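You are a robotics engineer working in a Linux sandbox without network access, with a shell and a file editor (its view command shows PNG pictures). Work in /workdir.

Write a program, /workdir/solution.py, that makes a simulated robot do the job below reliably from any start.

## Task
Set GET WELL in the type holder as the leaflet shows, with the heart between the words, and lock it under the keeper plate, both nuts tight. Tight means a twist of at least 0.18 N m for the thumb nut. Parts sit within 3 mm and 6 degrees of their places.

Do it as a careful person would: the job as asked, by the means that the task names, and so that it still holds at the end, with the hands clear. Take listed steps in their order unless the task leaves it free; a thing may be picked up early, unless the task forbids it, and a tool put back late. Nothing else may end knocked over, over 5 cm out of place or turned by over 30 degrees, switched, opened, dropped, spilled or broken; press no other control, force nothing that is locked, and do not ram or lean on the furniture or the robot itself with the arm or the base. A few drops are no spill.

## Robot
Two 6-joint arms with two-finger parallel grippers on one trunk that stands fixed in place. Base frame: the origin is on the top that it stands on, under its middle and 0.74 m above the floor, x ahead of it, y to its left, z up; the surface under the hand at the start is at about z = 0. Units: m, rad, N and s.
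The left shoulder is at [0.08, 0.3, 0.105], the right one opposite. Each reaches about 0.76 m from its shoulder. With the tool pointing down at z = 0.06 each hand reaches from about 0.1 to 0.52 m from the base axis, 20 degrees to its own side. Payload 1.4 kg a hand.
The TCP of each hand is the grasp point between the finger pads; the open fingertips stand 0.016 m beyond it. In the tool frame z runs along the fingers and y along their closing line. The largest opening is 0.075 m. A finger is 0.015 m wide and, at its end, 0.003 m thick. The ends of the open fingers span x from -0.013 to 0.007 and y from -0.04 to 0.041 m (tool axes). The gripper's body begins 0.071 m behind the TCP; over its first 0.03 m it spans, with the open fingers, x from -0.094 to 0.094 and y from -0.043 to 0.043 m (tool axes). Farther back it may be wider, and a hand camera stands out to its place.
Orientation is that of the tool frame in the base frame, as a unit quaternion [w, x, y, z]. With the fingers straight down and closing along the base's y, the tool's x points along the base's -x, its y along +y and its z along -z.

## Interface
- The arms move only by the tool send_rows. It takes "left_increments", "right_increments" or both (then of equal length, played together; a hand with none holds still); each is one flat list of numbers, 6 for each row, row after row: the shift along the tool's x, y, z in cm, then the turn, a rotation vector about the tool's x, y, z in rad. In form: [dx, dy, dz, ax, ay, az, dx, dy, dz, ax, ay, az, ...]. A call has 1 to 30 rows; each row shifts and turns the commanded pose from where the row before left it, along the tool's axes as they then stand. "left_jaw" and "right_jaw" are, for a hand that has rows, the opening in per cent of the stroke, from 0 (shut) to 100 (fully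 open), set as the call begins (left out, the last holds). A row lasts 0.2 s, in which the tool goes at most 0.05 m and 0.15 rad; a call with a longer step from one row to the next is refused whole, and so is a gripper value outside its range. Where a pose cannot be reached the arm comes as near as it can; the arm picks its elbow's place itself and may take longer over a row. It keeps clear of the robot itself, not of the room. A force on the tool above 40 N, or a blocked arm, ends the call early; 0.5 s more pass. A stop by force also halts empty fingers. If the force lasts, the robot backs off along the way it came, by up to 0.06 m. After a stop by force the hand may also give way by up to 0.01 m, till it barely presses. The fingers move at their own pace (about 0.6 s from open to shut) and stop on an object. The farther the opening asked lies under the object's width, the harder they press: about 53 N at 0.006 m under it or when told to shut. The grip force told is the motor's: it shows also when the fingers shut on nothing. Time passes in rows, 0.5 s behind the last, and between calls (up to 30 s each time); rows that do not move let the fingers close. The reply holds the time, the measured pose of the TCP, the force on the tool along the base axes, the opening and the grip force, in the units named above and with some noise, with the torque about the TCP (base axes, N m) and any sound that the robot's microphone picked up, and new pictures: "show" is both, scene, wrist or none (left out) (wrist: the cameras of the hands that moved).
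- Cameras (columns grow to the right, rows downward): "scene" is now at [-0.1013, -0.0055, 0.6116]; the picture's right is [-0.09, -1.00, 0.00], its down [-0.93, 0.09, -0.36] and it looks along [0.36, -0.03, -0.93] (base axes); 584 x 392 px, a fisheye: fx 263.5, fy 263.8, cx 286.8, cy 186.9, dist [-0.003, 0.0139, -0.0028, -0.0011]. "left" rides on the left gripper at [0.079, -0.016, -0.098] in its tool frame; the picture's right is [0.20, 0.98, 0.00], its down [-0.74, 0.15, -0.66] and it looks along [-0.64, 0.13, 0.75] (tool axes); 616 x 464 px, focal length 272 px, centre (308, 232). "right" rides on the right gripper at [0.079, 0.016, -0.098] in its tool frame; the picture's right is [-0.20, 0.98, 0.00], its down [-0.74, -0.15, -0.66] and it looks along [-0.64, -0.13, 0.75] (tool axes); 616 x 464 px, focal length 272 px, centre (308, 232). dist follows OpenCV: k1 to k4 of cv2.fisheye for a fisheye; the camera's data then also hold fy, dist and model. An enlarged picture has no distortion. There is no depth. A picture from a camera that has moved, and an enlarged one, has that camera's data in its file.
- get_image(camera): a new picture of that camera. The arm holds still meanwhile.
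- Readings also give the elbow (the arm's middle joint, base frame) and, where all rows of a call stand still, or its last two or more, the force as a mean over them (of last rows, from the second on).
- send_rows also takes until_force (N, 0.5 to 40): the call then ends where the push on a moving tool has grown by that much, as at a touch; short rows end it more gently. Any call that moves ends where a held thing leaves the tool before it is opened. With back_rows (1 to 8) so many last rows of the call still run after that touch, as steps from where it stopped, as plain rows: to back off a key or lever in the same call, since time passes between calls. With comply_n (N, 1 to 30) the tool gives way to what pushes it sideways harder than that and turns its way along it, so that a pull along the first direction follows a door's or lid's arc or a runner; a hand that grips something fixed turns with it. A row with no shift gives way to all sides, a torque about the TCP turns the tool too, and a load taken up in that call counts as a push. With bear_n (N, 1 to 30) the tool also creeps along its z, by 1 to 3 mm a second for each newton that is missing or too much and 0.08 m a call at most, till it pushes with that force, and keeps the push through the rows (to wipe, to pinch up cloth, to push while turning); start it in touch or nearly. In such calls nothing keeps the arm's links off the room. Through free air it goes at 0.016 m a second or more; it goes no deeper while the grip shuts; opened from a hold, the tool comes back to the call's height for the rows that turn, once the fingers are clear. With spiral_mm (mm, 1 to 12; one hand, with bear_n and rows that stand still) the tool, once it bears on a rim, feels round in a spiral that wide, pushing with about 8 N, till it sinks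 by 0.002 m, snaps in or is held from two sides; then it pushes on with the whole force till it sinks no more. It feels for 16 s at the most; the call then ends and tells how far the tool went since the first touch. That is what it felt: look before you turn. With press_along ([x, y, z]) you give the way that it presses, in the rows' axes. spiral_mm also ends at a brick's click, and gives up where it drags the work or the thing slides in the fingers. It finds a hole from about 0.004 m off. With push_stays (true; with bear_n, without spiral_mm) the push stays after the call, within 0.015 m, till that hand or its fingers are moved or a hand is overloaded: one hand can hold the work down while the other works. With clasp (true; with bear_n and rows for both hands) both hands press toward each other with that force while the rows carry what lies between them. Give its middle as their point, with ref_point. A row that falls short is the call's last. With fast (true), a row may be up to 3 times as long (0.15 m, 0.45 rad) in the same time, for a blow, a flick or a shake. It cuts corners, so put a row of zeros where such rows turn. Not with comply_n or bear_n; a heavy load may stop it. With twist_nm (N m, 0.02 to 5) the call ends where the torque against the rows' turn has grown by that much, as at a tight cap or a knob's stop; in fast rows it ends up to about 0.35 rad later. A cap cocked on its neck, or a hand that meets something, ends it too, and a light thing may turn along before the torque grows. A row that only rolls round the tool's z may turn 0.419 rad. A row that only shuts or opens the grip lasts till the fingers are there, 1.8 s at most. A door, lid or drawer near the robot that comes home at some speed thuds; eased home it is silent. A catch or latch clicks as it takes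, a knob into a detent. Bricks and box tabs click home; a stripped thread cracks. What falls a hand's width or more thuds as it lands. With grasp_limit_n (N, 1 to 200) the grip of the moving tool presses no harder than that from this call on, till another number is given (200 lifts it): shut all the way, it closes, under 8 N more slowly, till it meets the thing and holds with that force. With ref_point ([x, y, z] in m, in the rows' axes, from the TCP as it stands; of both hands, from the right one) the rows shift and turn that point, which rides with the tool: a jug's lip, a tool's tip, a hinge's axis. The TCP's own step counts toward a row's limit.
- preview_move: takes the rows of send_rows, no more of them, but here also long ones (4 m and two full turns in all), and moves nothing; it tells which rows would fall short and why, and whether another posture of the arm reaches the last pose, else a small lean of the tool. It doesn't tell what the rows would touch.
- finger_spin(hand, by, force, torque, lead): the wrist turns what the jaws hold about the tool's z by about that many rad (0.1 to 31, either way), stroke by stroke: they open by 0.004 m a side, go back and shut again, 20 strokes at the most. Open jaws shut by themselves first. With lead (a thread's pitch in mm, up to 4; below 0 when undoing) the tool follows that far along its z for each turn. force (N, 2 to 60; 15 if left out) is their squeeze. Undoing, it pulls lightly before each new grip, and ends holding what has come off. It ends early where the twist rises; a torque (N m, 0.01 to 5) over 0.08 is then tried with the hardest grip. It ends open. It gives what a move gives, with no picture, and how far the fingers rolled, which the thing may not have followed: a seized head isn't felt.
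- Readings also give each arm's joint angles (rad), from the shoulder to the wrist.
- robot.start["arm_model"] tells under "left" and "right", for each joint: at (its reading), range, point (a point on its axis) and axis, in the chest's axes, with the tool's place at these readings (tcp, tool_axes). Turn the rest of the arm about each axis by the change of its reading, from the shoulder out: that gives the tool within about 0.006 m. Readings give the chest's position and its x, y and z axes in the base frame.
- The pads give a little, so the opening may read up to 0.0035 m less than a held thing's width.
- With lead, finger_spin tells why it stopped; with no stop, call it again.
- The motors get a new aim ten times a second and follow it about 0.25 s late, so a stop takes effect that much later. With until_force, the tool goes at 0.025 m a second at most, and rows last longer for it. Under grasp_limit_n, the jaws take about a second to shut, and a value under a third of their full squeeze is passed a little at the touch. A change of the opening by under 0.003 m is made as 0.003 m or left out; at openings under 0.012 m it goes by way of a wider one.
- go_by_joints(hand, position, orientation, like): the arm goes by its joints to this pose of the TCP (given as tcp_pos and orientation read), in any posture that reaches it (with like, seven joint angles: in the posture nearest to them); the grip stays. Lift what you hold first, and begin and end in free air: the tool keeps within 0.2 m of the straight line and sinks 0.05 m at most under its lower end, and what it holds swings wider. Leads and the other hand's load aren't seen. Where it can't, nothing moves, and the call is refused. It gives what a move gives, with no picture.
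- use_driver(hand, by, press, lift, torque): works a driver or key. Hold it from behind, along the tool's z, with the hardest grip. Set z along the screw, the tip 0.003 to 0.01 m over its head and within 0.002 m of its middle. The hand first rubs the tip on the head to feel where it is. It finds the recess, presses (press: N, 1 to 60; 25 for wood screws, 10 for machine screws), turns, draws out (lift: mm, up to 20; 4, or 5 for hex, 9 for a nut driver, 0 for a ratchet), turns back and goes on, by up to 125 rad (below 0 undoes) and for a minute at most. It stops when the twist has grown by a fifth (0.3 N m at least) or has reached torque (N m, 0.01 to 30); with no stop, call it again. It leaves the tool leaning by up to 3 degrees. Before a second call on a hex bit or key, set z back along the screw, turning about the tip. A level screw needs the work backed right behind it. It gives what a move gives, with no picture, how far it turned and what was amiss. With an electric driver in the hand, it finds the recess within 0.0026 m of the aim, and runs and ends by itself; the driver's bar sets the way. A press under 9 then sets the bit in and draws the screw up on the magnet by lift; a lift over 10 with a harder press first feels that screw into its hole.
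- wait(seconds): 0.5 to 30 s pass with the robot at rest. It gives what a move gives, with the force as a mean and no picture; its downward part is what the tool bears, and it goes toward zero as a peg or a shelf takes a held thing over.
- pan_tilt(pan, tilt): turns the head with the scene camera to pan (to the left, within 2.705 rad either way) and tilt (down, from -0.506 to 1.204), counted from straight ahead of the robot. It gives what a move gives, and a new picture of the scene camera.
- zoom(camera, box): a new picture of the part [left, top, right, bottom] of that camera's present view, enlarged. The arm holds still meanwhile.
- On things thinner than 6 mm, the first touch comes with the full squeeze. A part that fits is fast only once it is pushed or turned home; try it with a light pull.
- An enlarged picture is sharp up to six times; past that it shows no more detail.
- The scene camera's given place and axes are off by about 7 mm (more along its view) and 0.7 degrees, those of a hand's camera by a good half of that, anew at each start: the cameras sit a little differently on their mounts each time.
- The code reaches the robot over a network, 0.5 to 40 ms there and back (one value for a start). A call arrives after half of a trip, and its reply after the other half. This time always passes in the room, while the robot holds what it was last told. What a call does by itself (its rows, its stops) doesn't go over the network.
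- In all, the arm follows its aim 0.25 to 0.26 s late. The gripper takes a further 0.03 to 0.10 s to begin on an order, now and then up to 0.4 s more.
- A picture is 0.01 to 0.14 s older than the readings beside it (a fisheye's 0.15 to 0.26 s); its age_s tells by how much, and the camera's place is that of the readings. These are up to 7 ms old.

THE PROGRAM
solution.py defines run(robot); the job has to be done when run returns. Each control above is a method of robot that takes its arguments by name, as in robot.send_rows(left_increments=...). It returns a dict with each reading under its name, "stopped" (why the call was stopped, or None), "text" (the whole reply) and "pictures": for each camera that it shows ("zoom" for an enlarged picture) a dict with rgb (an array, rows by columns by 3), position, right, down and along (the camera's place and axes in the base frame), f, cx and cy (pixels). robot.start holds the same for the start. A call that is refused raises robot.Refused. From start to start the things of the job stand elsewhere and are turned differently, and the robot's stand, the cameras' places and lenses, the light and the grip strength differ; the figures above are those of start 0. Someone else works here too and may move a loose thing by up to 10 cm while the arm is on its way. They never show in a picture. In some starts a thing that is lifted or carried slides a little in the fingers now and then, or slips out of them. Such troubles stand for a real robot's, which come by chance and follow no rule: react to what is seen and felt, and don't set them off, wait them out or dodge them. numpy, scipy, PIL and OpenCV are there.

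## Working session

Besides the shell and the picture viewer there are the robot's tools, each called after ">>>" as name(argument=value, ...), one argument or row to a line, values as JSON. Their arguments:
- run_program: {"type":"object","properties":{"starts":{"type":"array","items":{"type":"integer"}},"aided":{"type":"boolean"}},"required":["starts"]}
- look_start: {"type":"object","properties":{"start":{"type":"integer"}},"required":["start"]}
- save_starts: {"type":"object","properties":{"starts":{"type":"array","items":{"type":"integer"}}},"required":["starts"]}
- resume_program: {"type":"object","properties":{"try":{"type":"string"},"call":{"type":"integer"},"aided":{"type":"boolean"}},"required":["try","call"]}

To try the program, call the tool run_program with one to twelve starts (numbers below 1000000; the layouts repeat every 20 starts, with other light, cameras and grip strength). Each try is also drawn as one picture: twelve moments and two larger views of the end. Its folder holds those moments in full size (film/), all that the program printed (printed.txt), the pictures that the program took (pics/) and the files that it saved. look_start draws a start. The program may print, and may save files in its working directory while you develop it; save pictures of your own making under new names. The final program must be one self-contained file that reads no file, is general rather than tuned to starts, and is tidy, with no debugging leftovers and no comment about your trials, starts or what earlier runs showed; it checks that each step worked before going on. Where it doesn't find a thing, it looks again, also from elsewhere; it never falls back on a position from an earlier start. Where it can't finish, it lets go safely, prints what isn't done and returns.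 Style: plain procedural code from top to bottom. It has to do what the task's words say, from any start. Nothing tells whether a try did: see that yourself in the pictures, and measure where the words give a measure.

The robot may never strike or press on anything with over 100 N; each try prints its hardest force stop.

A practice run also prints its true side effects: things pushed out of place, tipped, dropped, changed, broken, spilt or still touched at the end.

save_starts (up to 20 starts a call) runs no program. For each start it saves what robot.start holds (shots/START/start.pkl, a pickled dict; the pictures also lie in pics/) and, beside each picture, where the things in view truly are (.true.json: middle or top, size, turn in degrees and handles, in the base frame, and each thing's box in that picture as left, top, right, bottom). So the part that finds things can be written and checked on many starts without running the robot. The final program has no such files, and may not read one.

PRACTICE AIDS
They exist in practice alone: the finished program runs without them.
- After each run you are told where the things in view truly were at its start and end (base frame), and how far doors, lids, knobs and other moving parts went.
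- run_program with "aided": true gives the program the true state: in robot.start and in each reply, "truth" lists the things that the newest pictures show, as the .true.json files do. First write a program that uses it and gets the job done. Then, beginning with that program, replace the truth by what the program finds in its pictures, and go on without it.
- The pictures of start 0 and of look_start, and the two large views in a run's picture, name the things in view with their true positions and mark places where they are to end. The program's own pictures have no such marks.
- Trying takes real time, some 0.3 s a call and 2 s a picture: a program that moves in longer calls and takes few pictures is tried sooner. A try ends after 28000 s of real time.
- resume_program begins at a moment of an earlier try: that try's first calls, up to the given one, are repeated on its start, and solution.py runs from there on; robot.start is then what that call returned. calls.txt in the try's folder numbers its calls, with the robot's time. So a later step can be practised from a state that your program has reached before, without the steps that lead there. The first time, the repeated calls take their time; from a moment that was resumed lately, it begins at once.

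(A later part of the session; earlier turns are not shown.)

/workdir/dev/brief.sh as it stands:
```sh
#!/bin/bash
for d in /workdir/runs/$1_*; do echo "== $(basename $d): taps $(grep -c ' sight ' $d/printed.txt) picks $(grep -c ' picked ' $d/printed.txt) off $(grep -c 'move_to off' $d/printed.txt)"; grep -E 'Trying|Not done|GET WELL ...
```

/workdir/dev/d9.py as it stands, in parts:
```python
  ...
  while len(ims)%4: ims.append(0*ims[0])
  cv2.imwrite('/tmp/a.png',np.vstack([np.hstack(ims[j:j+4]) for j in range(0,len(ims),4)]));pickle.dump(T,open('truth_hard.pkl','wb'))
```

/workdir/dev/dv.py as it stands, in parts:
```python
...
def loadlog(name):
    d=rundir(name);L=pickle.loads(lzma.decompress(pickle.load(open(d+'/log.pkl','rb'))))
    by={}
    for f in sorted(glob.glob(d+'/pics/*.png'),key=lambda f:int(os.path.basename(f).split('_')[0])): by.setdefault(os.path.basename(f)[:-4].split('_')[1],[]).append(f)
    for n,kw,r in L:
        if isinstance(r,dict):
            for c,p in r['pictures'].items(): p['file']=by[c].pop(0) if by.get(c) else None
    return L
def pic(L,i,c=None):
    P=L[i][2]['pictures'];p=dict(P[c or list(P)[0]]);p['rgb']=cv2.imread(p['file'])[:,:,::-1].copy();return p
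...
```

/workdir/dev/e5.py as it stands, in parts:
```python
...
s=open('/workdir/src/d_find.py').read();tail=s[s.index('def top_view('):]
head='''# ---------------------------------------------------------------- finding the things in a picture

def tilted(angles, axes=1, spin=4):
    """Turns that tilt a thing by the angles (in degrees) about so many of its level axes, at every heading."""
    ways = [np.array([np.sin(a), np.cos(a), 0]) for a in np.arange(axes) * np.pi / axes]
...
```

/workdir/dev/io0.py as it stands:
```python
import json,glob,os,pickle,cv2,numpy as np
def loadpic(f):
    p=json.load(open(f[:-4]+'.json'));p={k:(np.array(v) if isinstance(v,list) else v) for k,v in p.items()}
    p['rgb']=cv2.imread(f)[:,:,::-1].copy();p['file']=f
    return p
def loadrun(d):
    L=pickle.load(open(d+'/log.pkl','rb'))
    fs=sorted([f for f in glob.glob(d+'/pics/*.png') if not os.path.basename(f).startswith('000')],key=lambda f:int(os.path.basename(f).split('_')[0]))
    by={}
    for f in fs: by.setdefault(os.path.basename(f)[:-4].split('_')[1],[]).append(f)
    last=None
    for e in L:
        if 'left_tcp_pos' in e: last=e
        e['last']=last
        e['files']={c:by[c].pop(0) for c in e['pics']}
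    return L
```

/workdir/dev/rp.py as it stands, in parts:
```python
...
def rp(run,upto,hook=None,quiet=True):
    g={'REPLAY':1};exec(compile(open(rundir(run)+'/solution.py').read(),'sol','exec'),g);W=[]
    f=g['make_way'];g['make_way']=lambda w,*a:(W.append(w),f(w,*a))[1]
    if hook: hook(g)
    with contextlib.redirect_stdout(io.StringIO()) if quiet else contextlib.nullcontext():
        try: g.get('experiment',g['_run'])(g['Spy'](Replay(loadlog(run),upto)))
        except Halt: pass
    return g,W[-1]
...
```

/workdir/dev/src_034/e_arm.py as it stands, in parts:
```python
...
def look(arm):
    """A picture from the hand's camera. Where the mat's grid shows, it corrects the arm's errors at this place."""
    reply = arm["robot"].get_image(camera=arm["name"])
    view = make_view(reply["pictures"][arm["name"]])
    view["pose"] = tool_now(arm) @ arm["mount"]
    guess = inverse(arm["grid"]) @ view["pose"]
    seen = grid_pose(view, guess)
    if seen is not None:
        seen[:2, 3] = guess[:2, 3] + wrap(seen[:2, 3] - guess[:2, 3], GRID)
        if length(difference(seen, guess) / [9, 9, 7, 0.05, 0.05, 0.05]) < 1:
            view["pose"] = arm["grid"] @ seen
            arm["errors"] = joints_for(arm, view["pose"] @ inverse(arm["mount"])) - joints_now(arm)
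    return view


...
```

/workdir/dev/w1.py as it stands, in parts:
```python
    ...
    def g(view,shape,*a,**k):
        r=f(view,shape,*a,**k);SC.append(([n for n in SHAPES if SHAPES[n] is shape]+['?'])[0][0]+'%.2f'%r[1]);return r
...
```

```bash
cd /workdir; dev/brief.sh 035 130 12; cd dev; python - <<'EOF'
from dv import *
ims=[]
for d in sorted(glob.glob('/workdir/runs/035_*')):
    L=loadlog(os.path.basename(d));i=[i for i in range(len(L)) if L[i][0]=='get_image'][-1]
    p=pic(L,i);im=(255*(p['rgb'][:,:,::-1]/255.)**0.75).astype('u1');im=cv2.resize(im,(480,362),interpolation=cv2.INTER_AREA);cv2.putText(im,d[-8:],(5,22),0,0.8,(0,0,255),2);ims.append(im)
cv2.imwrite('/tmp/a.png',np.vstack([np.hstack(ims[k:k+3]) for k in range(0,len(ims),3)]))
EOF
ls ../runs/035_start87/film
```

```text
== 035_start101: taps 41 picks 19 off 3
      1 [214]  found False block:T (247.0 19.0 5.1 yaw 150.3 tilt 0.3) s 0.91 m 2.00 0.95
      1 [220]  found False block:T (247.0 19.0 5.1 yaw 150.3 tilt 0.3) s 0.91 m 2.00 0.95
      1 [224]  found False block:T (247.0 19.0 5.1 yaw 150.3 tilt 0.3) s 0.91 m 2.00 0.95
      1 [229]  found False block:T (247.0 19.0 5.1 yaw 150.3 tilt 0.3) s 0.91 m 2.00 0.95
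      1 GET WELL is set, with the heart between the words, and both nuts are tight.
      1 calls 947 cpu 118
[788] True 6 h -0.4 0.36, 0.43;[926] True 3 h -0.5 0.36, 0.43;[939]   tight True 2 h -0.4 [0.37, 0.5];
== 035_start102: taps 41 picks 26 off 3
      1 Trying the E in pocket 2 again, as the right arm stopped: stopped in row 8 (right hand): the held thing left the tool; the command
      1 Trying the E in pocket 2 again, as the right arm stopped: out of reach.
      3 Trying the E in pocket 2 again, as the right arm stopped: stopped in row 5 (right hand): the held thing left the tool; the command
      1 GET WELL is set, with the heart between the words, and both nuts are tight.
      1 calls 1227 cpu 228
[1053] True 7 h -0.5 0.37, 0.4;[1203] True 6 h -0.3 0.36, 0.43;[1219] True 3 h -0.6 0.39, 0.39;
== 035_start104: taps 44 picks 17 off 1
      1 GET WELL is set, with the heart between the words, and both nuts are tight.
      1 calls 953 cpu 93
[767] True 6 h 0.3 0.39, 0.43;[932] True 9 h -0.4 0.35, 0.41;[945]   tight True 2 h -0.4 [0.38, 0.4];
== 035_start109: taps 42 picks 24 off 3
      1 Trying the G in pocket 1 again, as the right arm stopped: stopped in row 5 (right hand): the held thing left the tool; the command
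      1 Trying the T in pocket 3 again, as the left arm stopped: stopped in row 8 (left hand): the held thing left the tool; the commanded
      1 Trying the T in pocket 3 again, as the left arm stopped: stopped in row 17 (left hand): the held thing left the tool; the commande
      1 Trying the W in pocket 5 again, as the right arm stopped: stopped in row 5 (right hand): the held thing left the tool; the command
      1 Trying the W in pocket 5 again, as something is in the way of the right hand.
      1 GET WELL is set, with the heart between the words, and both nuts are tight.
      1 calls 1152 cpu 189
[976] True 5 h 0.3 0.33, 0.42;[1128] True 7 h -0.3 0.4, 0.4;[1144] True 3 h 0.3 0.43, 0.5;
== 035_start87: taps 41 picks 19 off 7
      1 Trying the E in pocket 2 again, as the right arm stopped: stopped in row 18 (right hand): the held thing left the tool; the comman
      1 Trying the L in pocket 7 again, as the right arm stopped: stopped in row 12 (right hand): the held thing left the tool; the comman
      1 GET WELL is set, with the heart between the words, and both nuts are tight.
      1 calls 985 cpu 134
[818] True 8 h -0.1 0.38, 0.42;[963] True 6 h 0.2 0.36, 0.41;[977]   tight True 2 h -0.3 [0.38, 0.48];
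== 035_start90: taps 38 picks 17 off 0
      1 [535]  found False block:L (183.0 19.0 5.0 yaw -59.5 tilt 0.3) s 0.87 m 2.00 0.96
      1 [541]  found False block:L (183.0 19.0 5.0 yaw -59.5 tilt 0.3) s 0.87 m 2.00 0.96
      1 [545]  found False block:L (183.0 19.0 5.0 yaw -59.5 tilt 0.3) s 0.87 m 2.00 0.96
      1 [550]  found False block:L (183.0 19.0 5.0 yaw -59.5 tilt 0.3) s 0.87 m 2.00 0.96
      1 GET WELL is set, with the heart between the words, and both nuts are tight.
      1 calls 977 cpu 109
[821] True 4 h -0.4 0.37, 0.38;[957] True 5 h -0.2 0.36, 0.4;[969] True 3 h -0.3 0.42, 0.45;
== 035_start91: taps 40 picks 20 off 4
      1 [54]  found False block:G (294.1 86.1 1.7 yaw -167.1 tilt 0.3) s 0.88 m 2.21 0.95
      1 [63]  found False block:G (294.1 86.1 1.7 yaw -167.1 tilt 0.3) s 0.88 m 2.21 0.95
      1 [67]  found False block:G (294.1 86.1 1.7 yaw -167.1 tilt 0.3) s 0.88 m 2.21 0.95
      1 [72]  found False block:G (294.1 86.1 1.7 yaw -167.1 tilt 0.3) s 0.88 m 2.21 0.95
      1 Trying the heart in pocket 4 again, as the right arm stopped: stopped in row 23 (right hand): the held thing left the tool; the co
      1 Trying the heart in pocket 4 again, as something is in the way of the right hand.
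      1 Trying the heart in pocket 4 again, as something lies on the spot that seemed free.
      1 Trying the heart in pocket 4 again, as something is in the way of the right hand.
      1 Trying the heart in pocket 4 again, as something lies on the spot that seemed free.
      1 Trying the heart in pocket 4 again, as the right arm stopped: stopped in row 5 (right hand): the held thing left the tool; the com
      1 Trying the L in pocket 7 again, as the right arm stopped: stopped in row 10 (right hand): the held thing left the tool; the comman
      1 GET WELL is set, with the heart between the words, and both nuts are tight.
[867] True 7 h -0.2 0.34, 0.51;[1005] True 5 h -0.1 0.37, 0.41;[1016]   tight True 2 h -0.3 [0.4, 0.44];
== 035_start94: taps 40 picks 16 off 1
      1 Trying the G in pocket 1 again, as something is in the way of the right hand.
      1 [397]  found False block:L (239.4 84.7 5.3 yaw 170.2 tilt 0.3) s 0.87 m 2.27 0.98
      1 [403]  found False block:L (239.4 84.7 5.3 yaw 170.2 tilt 0.3) s 0.87 m 2.27 0.98
      1 [407]  found False block:L (239.4 84.7 5.3 yaw 170.2 tilt 0.3) s 0.87 m 2.27 0.98
      1 [412]  found False block:L (239.4 84.7 5.3 yaw 170.2 tilt 0.3) s 0.87 m 2.27 0.98
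      1 GET WELL is set, with the heart between the words, and both nuts are tight.
      1 calls 900 cpu 79
[746] True 8 h -0.5 0.38, 0.45;[880] True 5 h -0.5 0.39, 0.43;[892]   tight True 2 h -0.5 [0.3, 0.48];
== 035_start95: taps 37 picks 18 off 1
      1 Trying the E in pocket 2 again, as the right arm stopped: stopped in row 4 (right hand): the held thing left the tool; the command
      1 GET WELL is set, with the heart between the words, and both nuts are tight.
      1 calls 893 cpu 136
[734] True 8 h -0.3 0.36, 0.39;[873] True 4 h -0.2 0.38, 0.4;[885]   tight True 2 h -0.3 [0.44, 0.38];
== 035_start96: taps 41 picks 19 off 1
      1 GET WELL is set, with the heart between the words, and both nuts are tight.
      1 calls 947 cpu 115
[729] True 4 h 0.2 0.37, 0.43;[928] True 7 h -0.3 0.39, 0.45;[939]   tight True 2 h 0.3 [0.37, 0.44];
== 035_start98: taps 47 picks 18 off 1
      1 Trying the heart in pocket 4 again, as the right arm stopped: stopped in row 14 (right hand): the held thing left the tool; the co
      1 Trying the heart in pocket 4 again, as the block does not go home.
      1 GET WELL is set, with the heart between the words, and both nuts are tight.
      1 calls 965 cpu 93
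[790] True 13 h -0.4 0.39, 0.42;[942] True 3 h -0.2 0.4, 0.45;[957]   tight True 2 h -0.8 [0.34, 0.47];
== 035_start99: taps 43 picks 26 off 4
      1 Trying the G in pocket 1 again, as the right arm stopped: stopped in row 5 (right hand): the held thing left the tool; the command
      1 Trying the T in pocket 3 again, as something is in the way of the left hand.
      1 Trying the T in pocket 3 again, as something lies on the spot that seemed free.
      1 [356]  found False block:T (263.0 35.1 5.1 yaw -30.4 tilt 0.5) s 0.76 m 2.00 0.95
      1 [362]  found False block:T (263.0 35.1 5.1 yaw -30.4 tilt 0.5) s 0.76 m 2.00 0.95
      1 [366]  found False block:T (263.0 35.1 5.1 yaw -30.4 tilt 0.5) s 0.76 m 2.00 0.95
      1 [371]  found False block:T (263.0 35.1 5.1 yaw -30.4 tilt 0.5) s 0.76 m 2.00 0.95
      1 Trying the heart in pocket 4 again, as the right arm stopped: stopped in row 12 (right hand): the held thing left the tool; the co
      1 Trying the L in pocket 8 again, as the right arm stopped: stopped in row 13 (right hand): the held thing left the tool; the comman
      1 Trying the L in pocket 8 again, as the right arm stopped: stopped in row 5 (right hand): the held thing left the tool; the command
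      1 Trying the left nut again, as something is in the way of the right hand.
      1 GET WELL is set, with the heart between the words, and both nuts are tight.
[1152] True 5 h -0.3 0.39, 0.37;[1295] True 7 h -0.2 0.4, 0.45;[1312] True 6 h -0.3 0.39, 0.44;
00_0s.png
01_45s.png
02_109s.png
03_154s.png
04_218s.png
05_348s.png
06_480s.png
07_744s.png
08_889s.png
09_1043s.png
10_1286s.png
11_1455s.png
```

View /tmp/a.png

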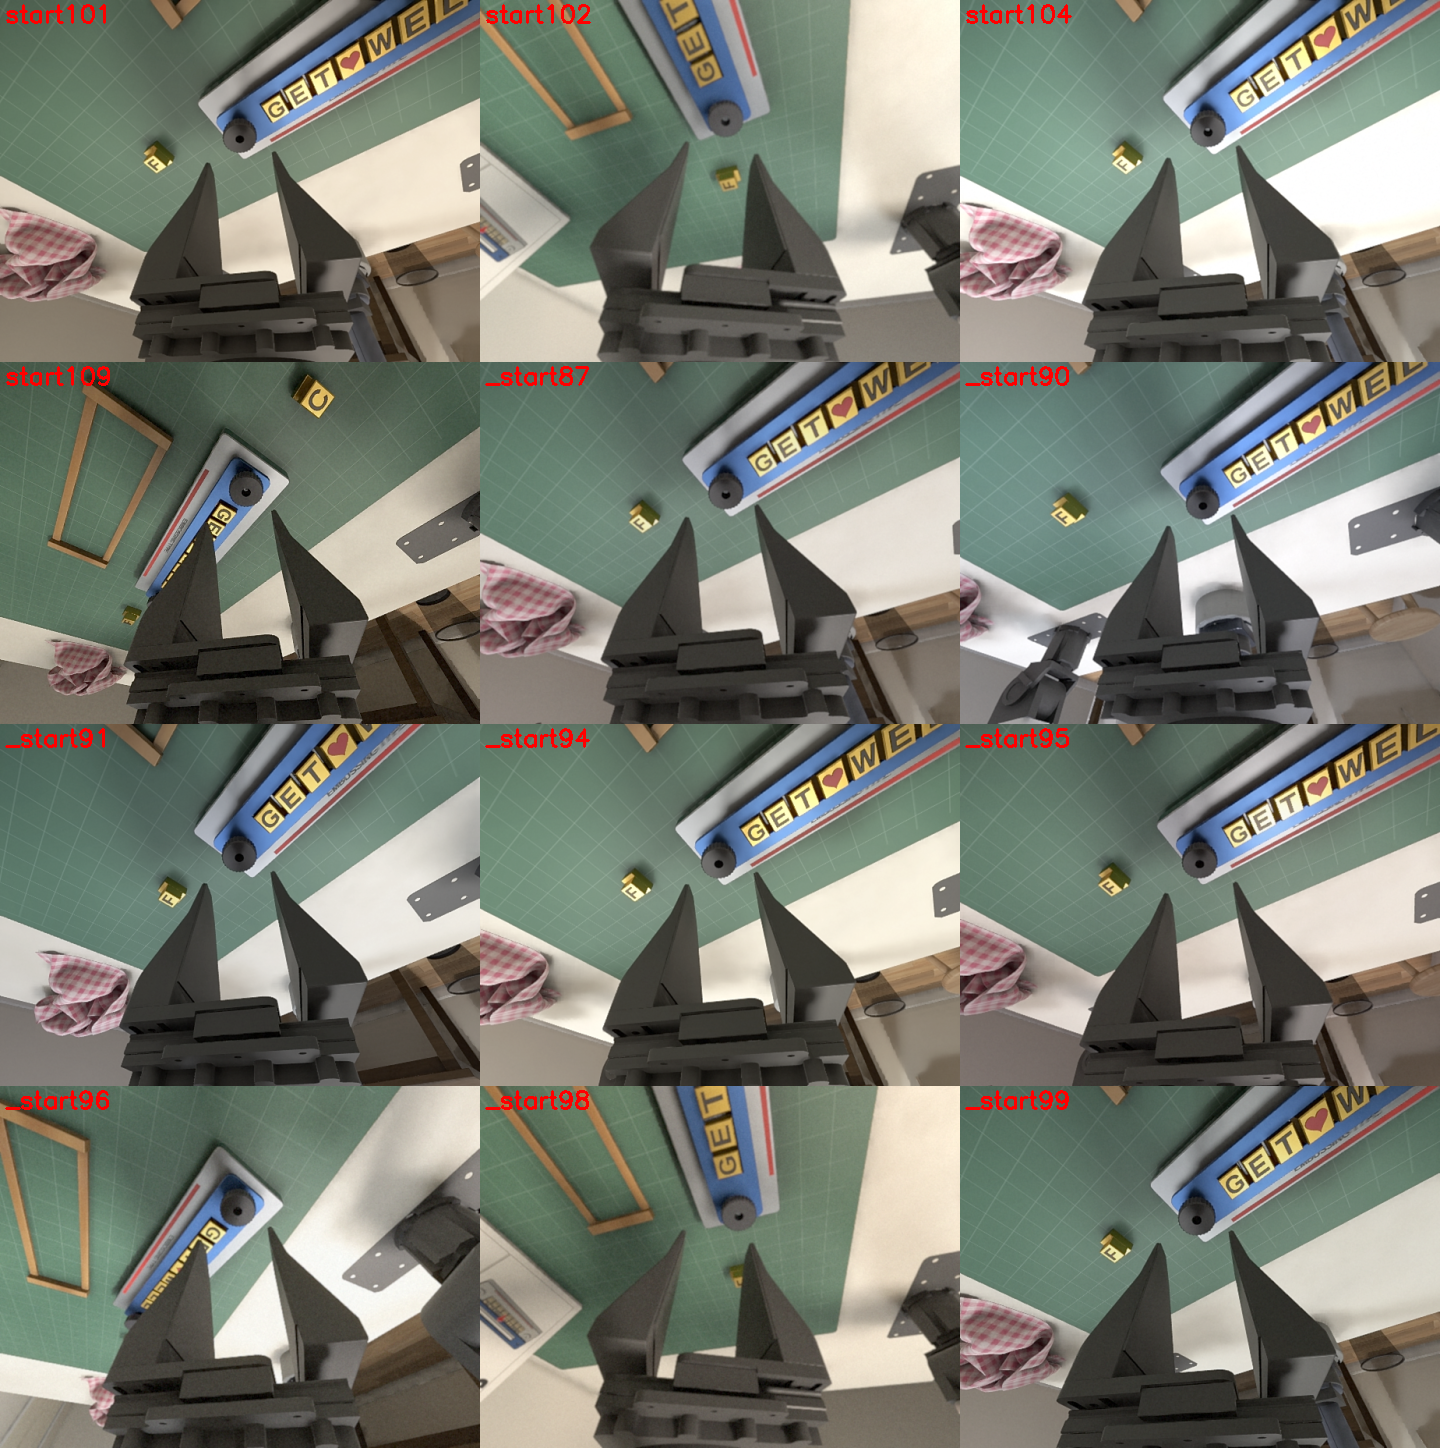

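View /workdir/runs/035_start98/film.png

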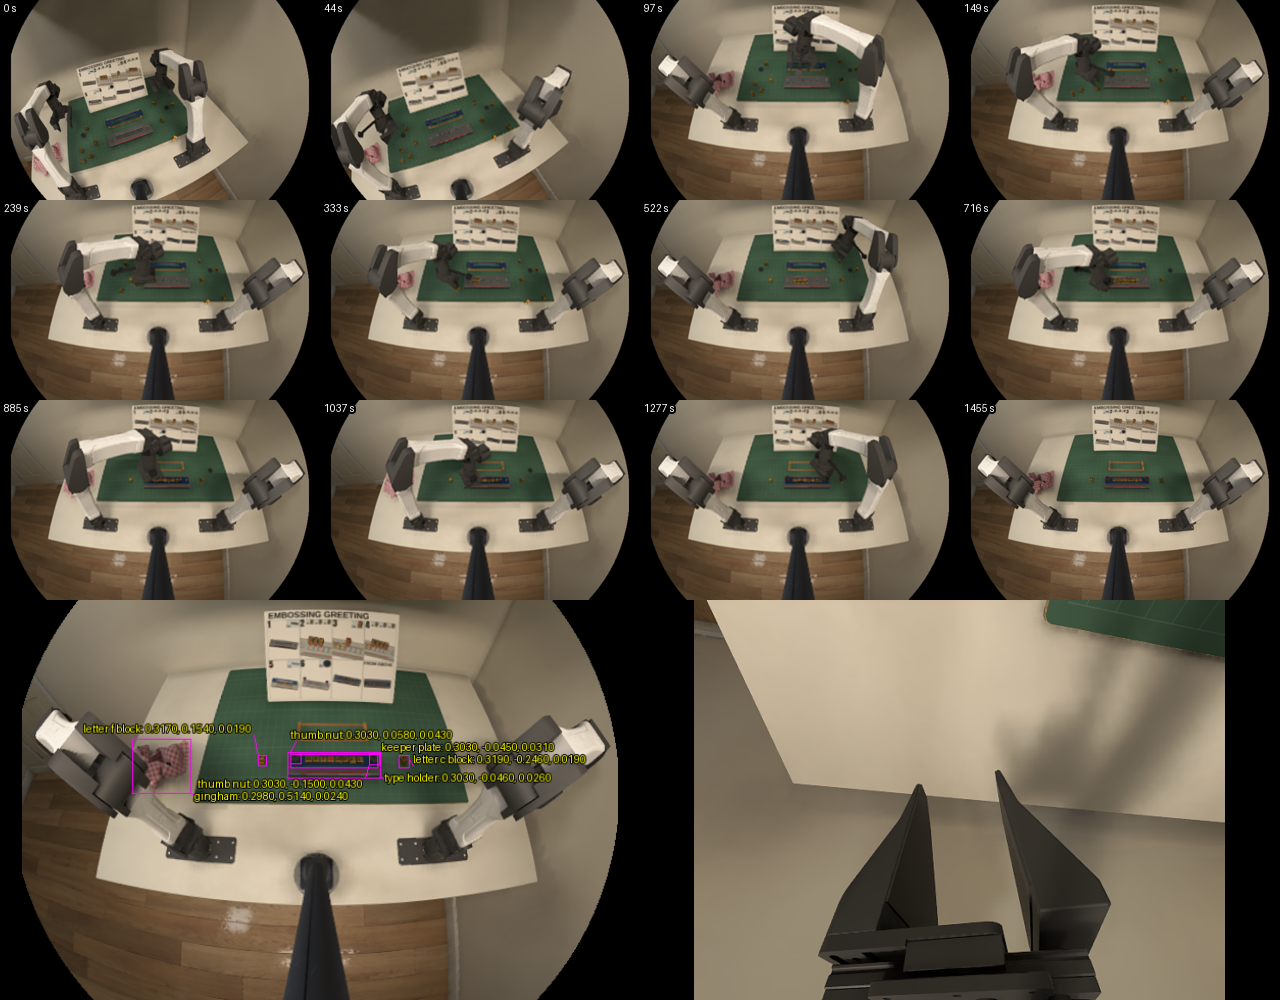

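```bash
cd /workdir && for r in 91 94 99 109 102; do echo "=== $r"; grep -v '^$' runs/035_start$r/printed.txt | grep -B4 -A1 -E 'in the way|out of reach' | cut -c1-190; done; cat dev/c3.py
```

```text
=== 91
[272]   about holder 0.00/0.00 [ 306 -232   24]! | block/t86 0.00/1.73 [ 390 -396   14]!T
[272]  found True block:None (396.4 -385.6 13.1 yaw -159.1 tilt 86.7) s 0.78 m 1.73 0.00
[285]  picked 13 gap 25.1 held off [-0.6  0.   1.3] [ 0.5 -0.8  0.6] True b0.57 b0.58 b0.74
[286]  spot (372.7 -401.1 8.2 yaw 60.8 tilt 22.8)
Trying the heart in pocket 4 again, as something is in the way of the right hand.
[294] freed None
[295]  spot (242.9 -447.4 8.3 yaw 31.6 tilt 23.4)
Trying the heart in pocket 4 again, as something lies on the spot that seemed free.
[299] freed None
[300]  spot (322.9 -495.4 8.3 yaw 31.6 tilt 23.4)
Trying the heart in pocket 4 again, as something is in the way of the right hand.
[307] freed None
=== 94
[51] shift [-0.58 -3.76  0.  ]
[52] grip block:G (272.8 168.6 5.9 yaw -84.1 tilt 0.1) right w 18 relay lean 30 play 7.0 calls 1
[56]   about T 0.90/2.01 [229 229  17]! | G 0.85/2.20 [274 167  18]!
[56]  found True block:G (274.2 167.1 6.1 yaw -83.7 tilt 0.2) s 0.83 m 2.20 0.85
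Trying the G in pocket 1 again, as something is in the way of the right hand.
[67] freed None
=== 99
[299]  found True block:T (489.1 88.7 6.3 yaw 110.5 tilt 0.2) s 0.90 m 2.28 0.92
[300] grip block:T (489.1 88.7 6.3 yaw 110.5 tilt 0.2) left w 18 relay lean 24 play 7.0 calls 1
[304]   about T 0.93/2.24 [489  89  18]!
[304]  found True block:T (489.0 88.6 6.3 yaw 110.6 tilt 0.2) s 0.85 m 2.24 0.93
Trying the T in pocket 3 again, as something is in the way of the left hand.
[314] freed None
--
[1111]   turn False h 0.5 T [0.05, -0.13, 0.03] gf 28.3 roll -1.74
[1116]  sits True nut:None [-0.  -0.  -0.6  0.7 -0.1  0. ] ?0.79 ?0.69 n0.79
[1120]   turn True h -0.2 T [-0.02, -0.21, -0.22] gf 28.7 roll 0.53
[1125]  sits True nut:None [-0.  -0.  -0.2  0.7  0.   0. ] ?0.80 ?0.75 n0.80
Trying the left nut again, as something is in the way of the right hand.
[1130] freed None
=== 109
[510]   about W 0.91/2.21 [ 380 -173   18]!
[511] grip block:W (379.7 -173.0 5.9 yaw 91.6 tilt 0.1) right w 18 set lean 0 play 7.0 calls 1
[515]   about W 0.95/2.27 [ 380 -173   18]!T
[515]  found True block:W (379.9 -173.2 6.4 yaw 91.5 tilt 0.2) s 0.86 m 2.27 0.95
Trying the W in pocket 5 again, as something is in the way of the right hand.
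[528] freed None
=== 102
[212]  laid 11
[214] grip block:E (164.4 -285.2 1.1 yaw 28.3 tilt 0.6) right w 16 relay lean 12 play 7.0 calls 2
[217]   about E 0.97/1.96 [ 164 -288   13]! | block 0.00/2.00 [ 343 -349   17]T
[217]  found True block:E (164.2 -287.9 0.5 yaw 30.1 tilt 0.2) s 0.74 m 1.96 0.97
Trying the E in pocket 2 again, as the right arm stopped: out of reach.
[221] freed None
from dv import *
run,h,a,b=sys.argv[1],sys.argv[2],int(sys.argv[3]),int(sys.argv[4])
L=loadlog(run)
for j in range(a,b+1):
    r=L[j][2]
    if isinstance(r,dict) and 'time' in r: print(j,L[j][0][:4],len(L[j][1].get(h+'_increments',[]))//6,{k:v for k,v in L[j][1].items() if 'incr' not in k and L[j][0]=='send_rows'},np.delete(r[h+'_joint angles'],2),(1000*np.array(r[h+'_tcp_pos'])).round(1),r[h+'_finger_gap'],r[h+'_gripper_force'],r[h+'_force'],r[h+'_ft_torque'],(r.get('stopped') or '')[:70],[l for l in r['text'].split('\n') if 'out of reach' in l] or '')
    else: print(j,L[j][0],r['text'][:200] if L[j][0]=='preview_move' else '')
```

```bash
cd /workdir/dev && echo 91; python c3.py 035_start91 right 286 294 | cut -c1-170; echo 94; python c3.py 035_start94 right 57 66 | cut -c1-170; echo 99; python c3.py 035_start99 left 305 313| cut -c1-170;python c3.py 035_start99 right 1123 1130| cut -c1-170; echo 109; python c3.py 035_start109 right 516 527| cut -c1-170; echo 102; python c3.py 035_start102 right 217 220 | cut -c1-330
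```

```text
91
286 preview_move every row is in reach
287 send 19 {} [-0.583  0.267  1.735  1.19   0.984 -0.276] [ 342. -388.   95.] 0.0251 54.3 [0.1, -0.1, -2.5] [-0.04, 0.03, 0.01]  
288 send 18 {} [-0.538  0.218  1.826  1.101  0.89  -1.623] [ 374.7 -405.7   74. ] 0.0251 54.3 [-0.5, 0.3, -0.3] [-0.03, 0.01, -0.04]  
289 get_image 
290 zoom 
291 send 5 {} [-0.527  0.251  1.918  0.976  0.873 -1.618] [ 376.4 -399.5   42.9] 0.017 53.9 [-1.3, -1.6, 6.2] [-0.04, 0.07, 0.05]  
292 send 3 {} [-0.527  0.253  1.918  0.974  0.873 -1.618] [ 376.5 -399.4   42.5] 0.017 54.4 [-1.6, -1.8, 10.0] [0.02, 0.12, 0.02]  
293 send 6 {} [-0.569  0.216  1.801  1.155  0.89  -1.672] [ 368.2 -413.    80.3] 0.017 53.9 [0.4, 0.7, -0.9] [0.01, -0.02, -0.03]  
294 go_b 0 {} [-0.567  0.216  1.803  1.154  0.888 -1.672] [ 368.5 -412.7   80. ] 0.017 54.3 [-0.2, 0.0, 0.2] [-0.03, -0.02, 0.0]  
94
57 send 3 {'right_jaw': 42.666666666666664} [ 1.065  0.614  1.276  0.81   1.267 -0.552] [274.4 143.9  68.2] 0.0322 0.1 [-0.4, -0.4, 0.7] [-0.05, -0.01, -0.01]  
58 send 3 {} [ 1.07   0.614  1.293  0.799  1.265 -0.543] [271.  143.3  63.3] 0.0322 0.1 [-0.4, -0.7, 1.0] [-0.03, -0.04, -0.01]  
59 send 3 {} [ 1.07   0.613  1.292  0.796  1.262 -0.546] [270.5 144.5  64.6] 0.0322 0.1 [0.5, 0.2, -0.6] [-0.04, -0.01, -0.02]  
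60 send 3 {} [ 1.07   0.613  1.293  0.782  1.262 -0.548] [272.4 147.3  66.2] 0.0322 0.0 [0.9, 1.4, -0.1] [-0.05, 0.02, -0.01]  
61 send 3 {} [ 1.066  0.611  1.292  0.782  1.264 -0.548] [273.7 146.8  66.5] 0.0322 0.1 [0.1, 0.0, -0.3] [0.0, 0.03, 0.02]  
62 send 3 {} [ 1.079  0.639  1.283  0.78   1.265 -0.545] [269.4 150.2  56.4] 0.0322 0.1 [-0.4, -1.5, 0.2] [0.0, 0.02, 0.01]  
63 send 3 {} [ 1.079  0.639  1.283  0.759  1.265 -0.534] [271.5 154.6  57.9] 0.0322 0.1 [-0.9, -1.4, -0.8] [0.01, -0.01, 0.02]  
64 send 3 {} [ 1.079  0.641  1.314  0.761  1.272 -0.538] [268.5 146.3  46.2] 0.0322 0.1 [0.6, -0.1, 1.0] [0.01, 0.01, 0.06]  
65 send 4 {'right_jaw': 56.266666666666666} [ 1.079  0.641  1.319  0.761  1.272 -0.538] [267.5 145.6  44.9] 0.0423 0.1 [0.3, 0.7, 0.1] [-0.04, -0.01, -0.01]  
66 send 5 {} [ 1.07   0.581  1.239  0.895  1.267 -0.553] [267.4 135.9  89.6] 0.0423 0.0 [0.5, 0.8, -0.8] [0.02, -0.01, 0.0]  
99
305 send 4 {'left_jaw': 42.666666666666664} [ 0.394  0.609  1.243  0.969  1.286 -0.798] [488.  103.7  71.7] 0.0316 0.0 [-0.1, -0.2, 0.7] [0.01, 0.02, 0.0]  
306 send 3 {} [ 0.394  0.623  1.243  0.969  1.288 -0.799] [487.8 104.4  65.5] 0.0316 0.1 [-1.2, 0.8, -0.3] [-0.04, 0.04, 0.04]  
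307 send 3 {} [ 0.393  0.62   1.237  0.963  1.29  -0.801] [490.5 104.3  68.1] 0.0316 0.1 [-0.1, -0.5, -1.6] [-0.02, 0.02, 0.05]  
308 send 4 {} [ 0.398  0.637  1.255  0.916  1.29  -0.796] [495.4 100.   57.5] 0.0316 0.1 [0.3, -0.7, 0.2] [-0.01, 0.05, -0.03]  
309 send 3 {} [ 0.401  0.639  1.258  0.916  1.29  -0.796] [493.5  98.8  55.7] 0.0316 0.0 [0.7, 0.4, -0.8] [-0.03, -0.01, 0.0]  
310 send 3 {} [ 0.407  0.642  1.262  0.916  1.292 -0.794] [491.5  97.6  52.9] 0.0316 0.0 [-0.8, 0.0, -0.4] [-0.03, 0.01, 0.02]  
311 send 3 {} [ 0.401  0.641  1.236  0.916  1.297 -0.789] [499.   97.3  61.7] 0.0316 0.0 [-0.2, 1.5, -0.8] [-0.01, -0.01, -0.01]  
312 send 4 {'left_jaw': 55.46666666666667} [ 0.401  0.639  1.236  0.916  1.297 -0.787] [499.   97.1  62. ] 0.0417 0.0 [0.7, -0.2, 0.1] [0.01, 0.02, 0.0]  
313 send 5 {} [ 0.387  0.62   1.107  1.08   1.293 -0.796] [494.7 106.4 102.2] 0.0417 0.1 [-0.7, 0.2, -0.9] [-0.01, -0.02, 0.04]  
1123 send 13 {} [ 0.929  0.387  1.595  1.196  1.557 -1.723] [311.9 -31.3  65.1] 0.0417 0.0 [1.4, 1.5, 1.0] [0.0, -0.02, -0.03]  
1124 get_image 
1125 zoom 
1126 send 3 {} [ 0.929  0.387  1.595  1.194  1.557 -1.728] [312.4 -31.1  65.1] 0.0417 0.0 [0.0, 1.5, 0.6] [0.01, 0.02, 0.03]  
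1127 send 3 {} [ 0.93   0.412  1.618  1.192  1.559 -1.728] [308.  -36.6  51.2] 0.0417 0.0 [0.1, 0.1, 0.8] [0.0, 0.0, 0.0]  
1128 send 4 {'right_jaw': 68.93333333333334} [ 0.93   0.414  1.618  1.194  1.559 -1.728] [307.7 -36.9  50.9] 0.0519 0.1 [0.6, 0.4, 1.6] [-0.02, 0.0, -0.05]  
1129 send 5 {} [ 0.927  0.391  1.468  1.363  1.559 -1.731] [309.3 -36.8  96.1] 0.0519 0.1 [-0.4, 0.0, -1.3] [0.03, 0.01, -0.01]  
1130 go_b 0 {} [ 0.929  0.393  1.468  1.363  1.559 -1.73 ] [309.1 -36.5  95.9] 0.0519 0.0 [0.3, 0.7, -0.5] [-0.04, 0.02, -0.05]  
109
516 send 4 {'right_jaw': 42.666666666666664} [ 0.476  0.353  1.616  1.108  1.566 -1.122] [ 394.9 -171.1   72.1] 0.0321 0.2 [-0.7, -0.8, 0.0] [0.01, 0.0, 0.0]  
517 send 3 {} [ 0.48   0.358  1.616  1.101  1.566 -1.119] [ 395.2 -169.3   69.9] 0.0321 0.0 [-0.3, 0.4, 0.4] [0.0, 0.01, 0.04]  
518 send 3 {} [ 0.48   0.367  1.618  1.103  1.566 -1.121] [ 394.5 -169.2   66.9] 0.0321 0.1 [-0.3, -0.6, 0.0] [-0.04, -0.01, 0.0]  
519 send 3 {} [ 0.482  0.365  1.616  1.11   1.567 -1.121] [ 393.8 -169.8   67.8] 0.0321 0.0 [1.6, -0.3, -0.2] [-0.01, -0.03, 0.0]  
520 send 4 {} [ 0.483  0.37   1.662  1.052  1.566 -1.119] [ 393.3 -168.5   54.8] 0.0321 0.1 [1.2, -0.7, -0.3] [-0.05, 0.04, 0.0]  
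521 send 3 {} [ 0.485  0.377  1.667  1.051  1.566 -1.121] [ 392.2 -168.7   51.3] 0.0321 0.2 [0.0, -0.4, -0.1] [0.02, 0.01, -0.01]  
522 zoom 
523 send 3 {} [ 0.487  0.384  1.696  1.002  1.573 -1.119] [ 394.3 -167.8   42.1] 0.0321 0.0 [0.6, 0.1, 0.4] [0.02, 0.01, -0.01]  
524 send 3 {} [ 0.49   0.387  1.712  0.995  1.571 -1.119] [ 390.7 -168.2   36.5] 0.0321 0.1 [-0.4, 0.8, 0.8] [-0.02, -0.03, 0.03]  
525 send 3 {} [ 0.496  0.387  1.686  0.997  1.571 -1.119] [ 397.1 -162.9   43.5] 0.0321 0.1 [-0.1, -0.5, -1.2] [-0.05, -0.02, 0.01]  
526 send 4 {'right_jaw': 56.13333333333332} [ 0.496  0.386  1.684  0.997  1.571 -1.119] [ 397.2 -162.8   43.7] 0.0421 0.0 [0.4, -0.9, 0.1] [-0.02, -0.02, 0.04]  
527 send 5 {} [ 0.496  0.358  1.543  1.176  1.571 -1.119] [ 395.5 -163.6   88.4] 0.0421 0.0 [-0.6, -1.3, -1.1] [-0.01, 0.0, 0.01]  
102
217 zoom 
218 send 4 {'right_jaw': 40.0} [-0.401 -0.349  2.416  1.237  1.447  0.592] [ 168.8 -297.5   62.4] 0.0305 0.0 [0.6, 1.4, 0.8] [0.02, -0.03, -0.03]  ["right hand out of reach, approached as far as the arm can: row 2 (row 2: the arm would meet the robot's body; short by 0.009 m and 0.017 rad)"]
219 send 4 {'right_jaw': 54.0} [-0.405 -0.349  2.417  1.237  1.447  0.592] [ 168.5 -297.6   62. ] 0.0405 0.1 [0.5, 0.4, 0.8] [0.03, 0.01, -0.02]  
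220 send 5 {} [-0.421 -0.379  2.267  1.421  1.452  0.567] [ 167.3 -300.7  104.3] 0.0405 0.0 [0.0, 0.4, -0.6] [-0.01, 0.01, -0.08]  
```

```bash
cd /workdir/dev && cat > d11.py <<'EOF'
# lag data of a run: d11.py RUN [upto] -> lagdata/RUN.pkl
from rp import *
run=sys.argv[1];out=[]
def hook(g):
    f=g['follow']
    def fo(arm,poses,share=1.0,learn=True,**k):
        b=g['joints_now'](arm);a0=g['joints_for'](arm,arm['command']);lag=arm['lag'].copy()
        f(arm,poses,share,learn,**k)
        if poses: out.append(dict(call=len(g['LOG'])-1,arm=arm['name'],before=b,aim0=a0,goal=g['joints_for'](arm,poses[-1])-arm['errors'],aim=g['joints_for'](arm,arm['command']),after=g['joints_now'](arm),lag=lag,n=len(poses),share=share,learn=learn,load=arm['load'] is not None,force=arm['reading'][arm['name']+'_force']))
    g['follow']=fo
rp(run,int(sys.argv[2]) if len(sys.argv)>2 else 9999,hook)
os.makedirs('lagdata',exist_ok=True);pickle.dump(out,open('lagdata/%s.pkl'%run,'wb'))
EOF
export OMP_NUM_THREADS=1 OPENBLAS_NUM_THREADS=1; (python d11.py 035_start109 & python d11.py 035_start94; python d11.py 035_start99 ; wait); python - <<'EOF'
import pickle,numpy as np
np.set_printoptions(precision=0,suppress=True,linewidth=200)
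for run,a,b in (('035_start109',512,526),('035_start94',54,65),('035_start99',302,312),('035_start99',1121,1128)):
    print(run)
    for o in pickle.load(open('lagdata/%s.pkl'%run,'rb')):
        if a<=o['call']<=b: print(o['call'],o['n'],'want',*['%4.0f'%x for x in 1e3*(o['goal']-o['before'])],'| err',*['%4.0f'%x for x in 1e3*(o['after']-o['goal'])],'| aim-after',*['%4.0f'%x for x in 1e3*(o['aim']-o['after'])],'| lag',*['%3.0f/%2.0f'%tuple(x) for x in 1e3*o['lag'].T])
EOF
```

```text
035_start109
512 13 want  -46  -98  317 -205    0 1111 | err  -12   -2  -12   -0   -3    8 | aim-after   -5   22   -3   -2   -4    6 | lag -18/-13 -13/23 -25/-14  -4/ 4 -19/-5  -9/16
516 2 want   11    6   67  -63   -0   -9 | err   -9   -3  -11    8    1    4 | aim-after   -0   23    3  -11   -4  -11 | lag -14/-9 -13/23 -25/-7  -3/ 5 -19/-5  -9/10
517 1 want    7    7    6   -3    4   -2 | err   -4   -3   -4   -5   -2   -1 | aim-after    4   26    2   -2   -4   -9 | lag -14/-0 -13/23 -25/-1  -8/ 5 -19/-5 -10/10
518 1 want    5    2    4    5    0    1 | err   -2    6   -3   -5   -4   -3 | aim-after    5   18    4    9   -0   -6 | lag -14/ 2 -13/25 -25/ 1  -5/ 5 -19/-4  -9/10
519 1 want    3   -4    1    7    2    2 | err   -4    4   -4    1   -1    1 | aim-after    8  -17    8    8   -3    9 | lag -14/ 4 -13/21 -25/ 4  -5/ 9 -19/-4  -9/10
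520 2 want    5    4   58  -68   -0   -2 | err   -1    1  -12   11    0   -1 | aim-after    6   16   17  -14   -3   -7 | lag -14/ 7 -17/21 -25/ 8  -5/ 9 -19/-3  -9/ 9
521 1 want    0    4    5   -4    1    1 | err    0    2    0    1    0    2 | aim-after    6   16   13  -11   -3    7 | lag -14/ 7 -17/18 -25/13 -10/ 9 -19/-3  -8/ 9
523 1 want    7    8   45  -57   -1   -4 | err   -5    0  -17   11   -6   -0 | aim-after    9   13   27  -20  -11   -6 | lag -14/ 7 -17/17 -25/13 -11/ 9 -19/-3  -8/ 8
524 1 want    4    6    8   -2    8    1 | err   -1   -1    8   -6   -6   -1 | aim-after    9   16   13  -10    3   -6 | lag -13/ 8 -17/15 -25/21 -17/ 9 -14/-3  -7/ 8
525 1 want    2   -3   -2   -1    4    0 | err    3    1  -24    1   -6   -1 | aim-after    5  -17   -1  -11    7   -5 | lag -13/ 8 -17/16 -25/16 -13/ 9 -14/ 1  -7/ 8
035_start94
57 1 want    4    9   22  -54   28    5 | err   -3   -0   -1    4   -6    2 | aim-after    6   17   19  -14   12   11 | lag  -3/ 4  -8/20 -14/21 -11/ 8  -9/ 8 -13/15
58 1 want    3    1    0   -3    5   -2 | err    1   -2   19  -10   -4   -5 | aim-after    4   18   -1   -3   15   -7 | lag  -3/ 6  -8/18 -14/20 -13/ 8  -9/11 -13/12
59 1 want   -1   -6   -6   -3    2    3 | err    3    6    0    6    0    0 | aim-after    2  -15  -14  -13   13   12 | lag  -3/ 5  -8/18 -14/20  -7/ 8  -9/13 -10/12
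60 1 want   -3   -4   -4   -2    0    0 | err    1    1    8  -16    3   -0 | aim-after   -4  -16  -22    4   10   12 | lag  -3/ 5 -15/18 -14/20 -13/ 8  -9/13 -10/12
61 1 want   -1   -4   -3   11   -2   -0 | err   -0    3    2  -10   -2   -0 | aim-after   -3  -19  -24   18   -7   13 | lag  -3/ 5 -15/18 -22/20  -3/ 8  -9/13 -10/12
62 1 want   10   39  -17  -13   -0   -7 | err    1  -12   10   10   -0    4 | aim-after    3   27  -30  -10   -6  -12 | lag  -3/ 5 -19/18 -24/20  -3/18  -8/13 -10/12
63 1 want   -1    8   -2  -18   -1   -5 | err    1   -7   -1   -2    1   -4 | aim-after    3   30  -27   -5   -9   -7 | lag  -3/ 4 -19/23 -28/20  -7/18  -8/13 -11/12
64 1 want   -1    6    2    1   -1    3 | err    1   -3   28    3   -6    1 | aim-after    3   33   -9   15   -3   11 | lag  -3/ 4 -19/30 -27/20  -6/18  -9/13  -9/12
035_start99
305 2 want  -15   22   22  -39   27   22 | err   -1  -11    8    2   -5    6 | aim-after  -11   20   16  -24   27    4 | lag -13/ 1 -35/13  -8/27 -25/ 2   5/24  -9/12
306 1 want    1    7    0   -9    5   -5 | err   -1    5    2    7   -2    5 | aim-after  -11   12   14  -31   27  -13 | lag -12/ 1 -35/17  -8/21 -24/ 2   5/25  -9/ 7
307 1 want    1   -4   -5   -5    2   -5 | err    0    1    2   -2    1    2 | aim-after  -12  -36  -10  -27   26  -15 | lag -12/ 1 -35/14  -8/21 -28/ 2   5/27 -13/ 7
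308 2 want  -11   26   13  -40    2    8 | err    7   -8    3   -7   -3   -1 | aim-after  -18   17   15  -17   27    6 | lag -12/ 1 -36/14  -9/21 -27/ 2   5/26 -14/ 7
309 1 want   -6    5    2    2    1    1 | err    2   -4    2   -2   -1   -1 | aim-after  -18   20   15    4   28    6 | lag -15/ 1 -36/16  -9/17 -21/ 2   5/27 -14/ 6
310 1 want   -3    3    0   -0    2    1 | err   -2    2    1    4    1   -1 | aim-after  -15   16   14   -0   26    8 | lag -17/ 1 -34/19  -9/16 -21/ 4   5/27 -14/ 6
311 1 want    1   -1   -2   -2    1    2 | err    3   -2  -22   -1    3    4 | aim-after   -2  -32   13  -20   24    4 | lag -15/ 1 -34/17  -9/16 -21/ 4   5/27 -14/ 8
035_start99
1123 11 want   55 -183  265  -80   -1 1168 | err    2    3  -21    8   -1  -11 | aim-after   -3  -26   18  -15   -8   15 | lag  -1/12 -23/29 -23/-3  -6/ 8  -8/ 7 -14/ 4
1126 1 want   -0   -1   25  -14   -3    9 | err   -0    2  -26   14    3   -2 | aim-after   -2  -26   21  -19  -10    4 | lag  -1/12 -23/29 -23/-3  -6/ 8  -8/ 7 -14/ 4
1127 1 want   -0    8   11    1   -1    2 | err    2   16   12   -5   -2   -4 | aim-after   -4   13    9   13   -8    8 | lag  -1/12 -23/29 -23/21 -19/ 8 -10/ 7 -14/ 4
```

```bash
cd /workdir/dev && export OMP_NUM_THREADS=1 OPENBLAS_NUM_THREADS=1; printf '%s\n' 87 90 91 95 96 98 101 104 102 | timeout 570 xargs -P2 -I{} python d11.py 035_start{}; ls lagdata
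```

```text
035_start101.pkl
035_start104.pkl
035_start109.pkl
035_start87.pkl
035_start90.pkl
035_start91.pkl
035_start94.pkl
035_start95.pkl
035_start96.pkl
035_start98.pkl
035_start99.pkl
```

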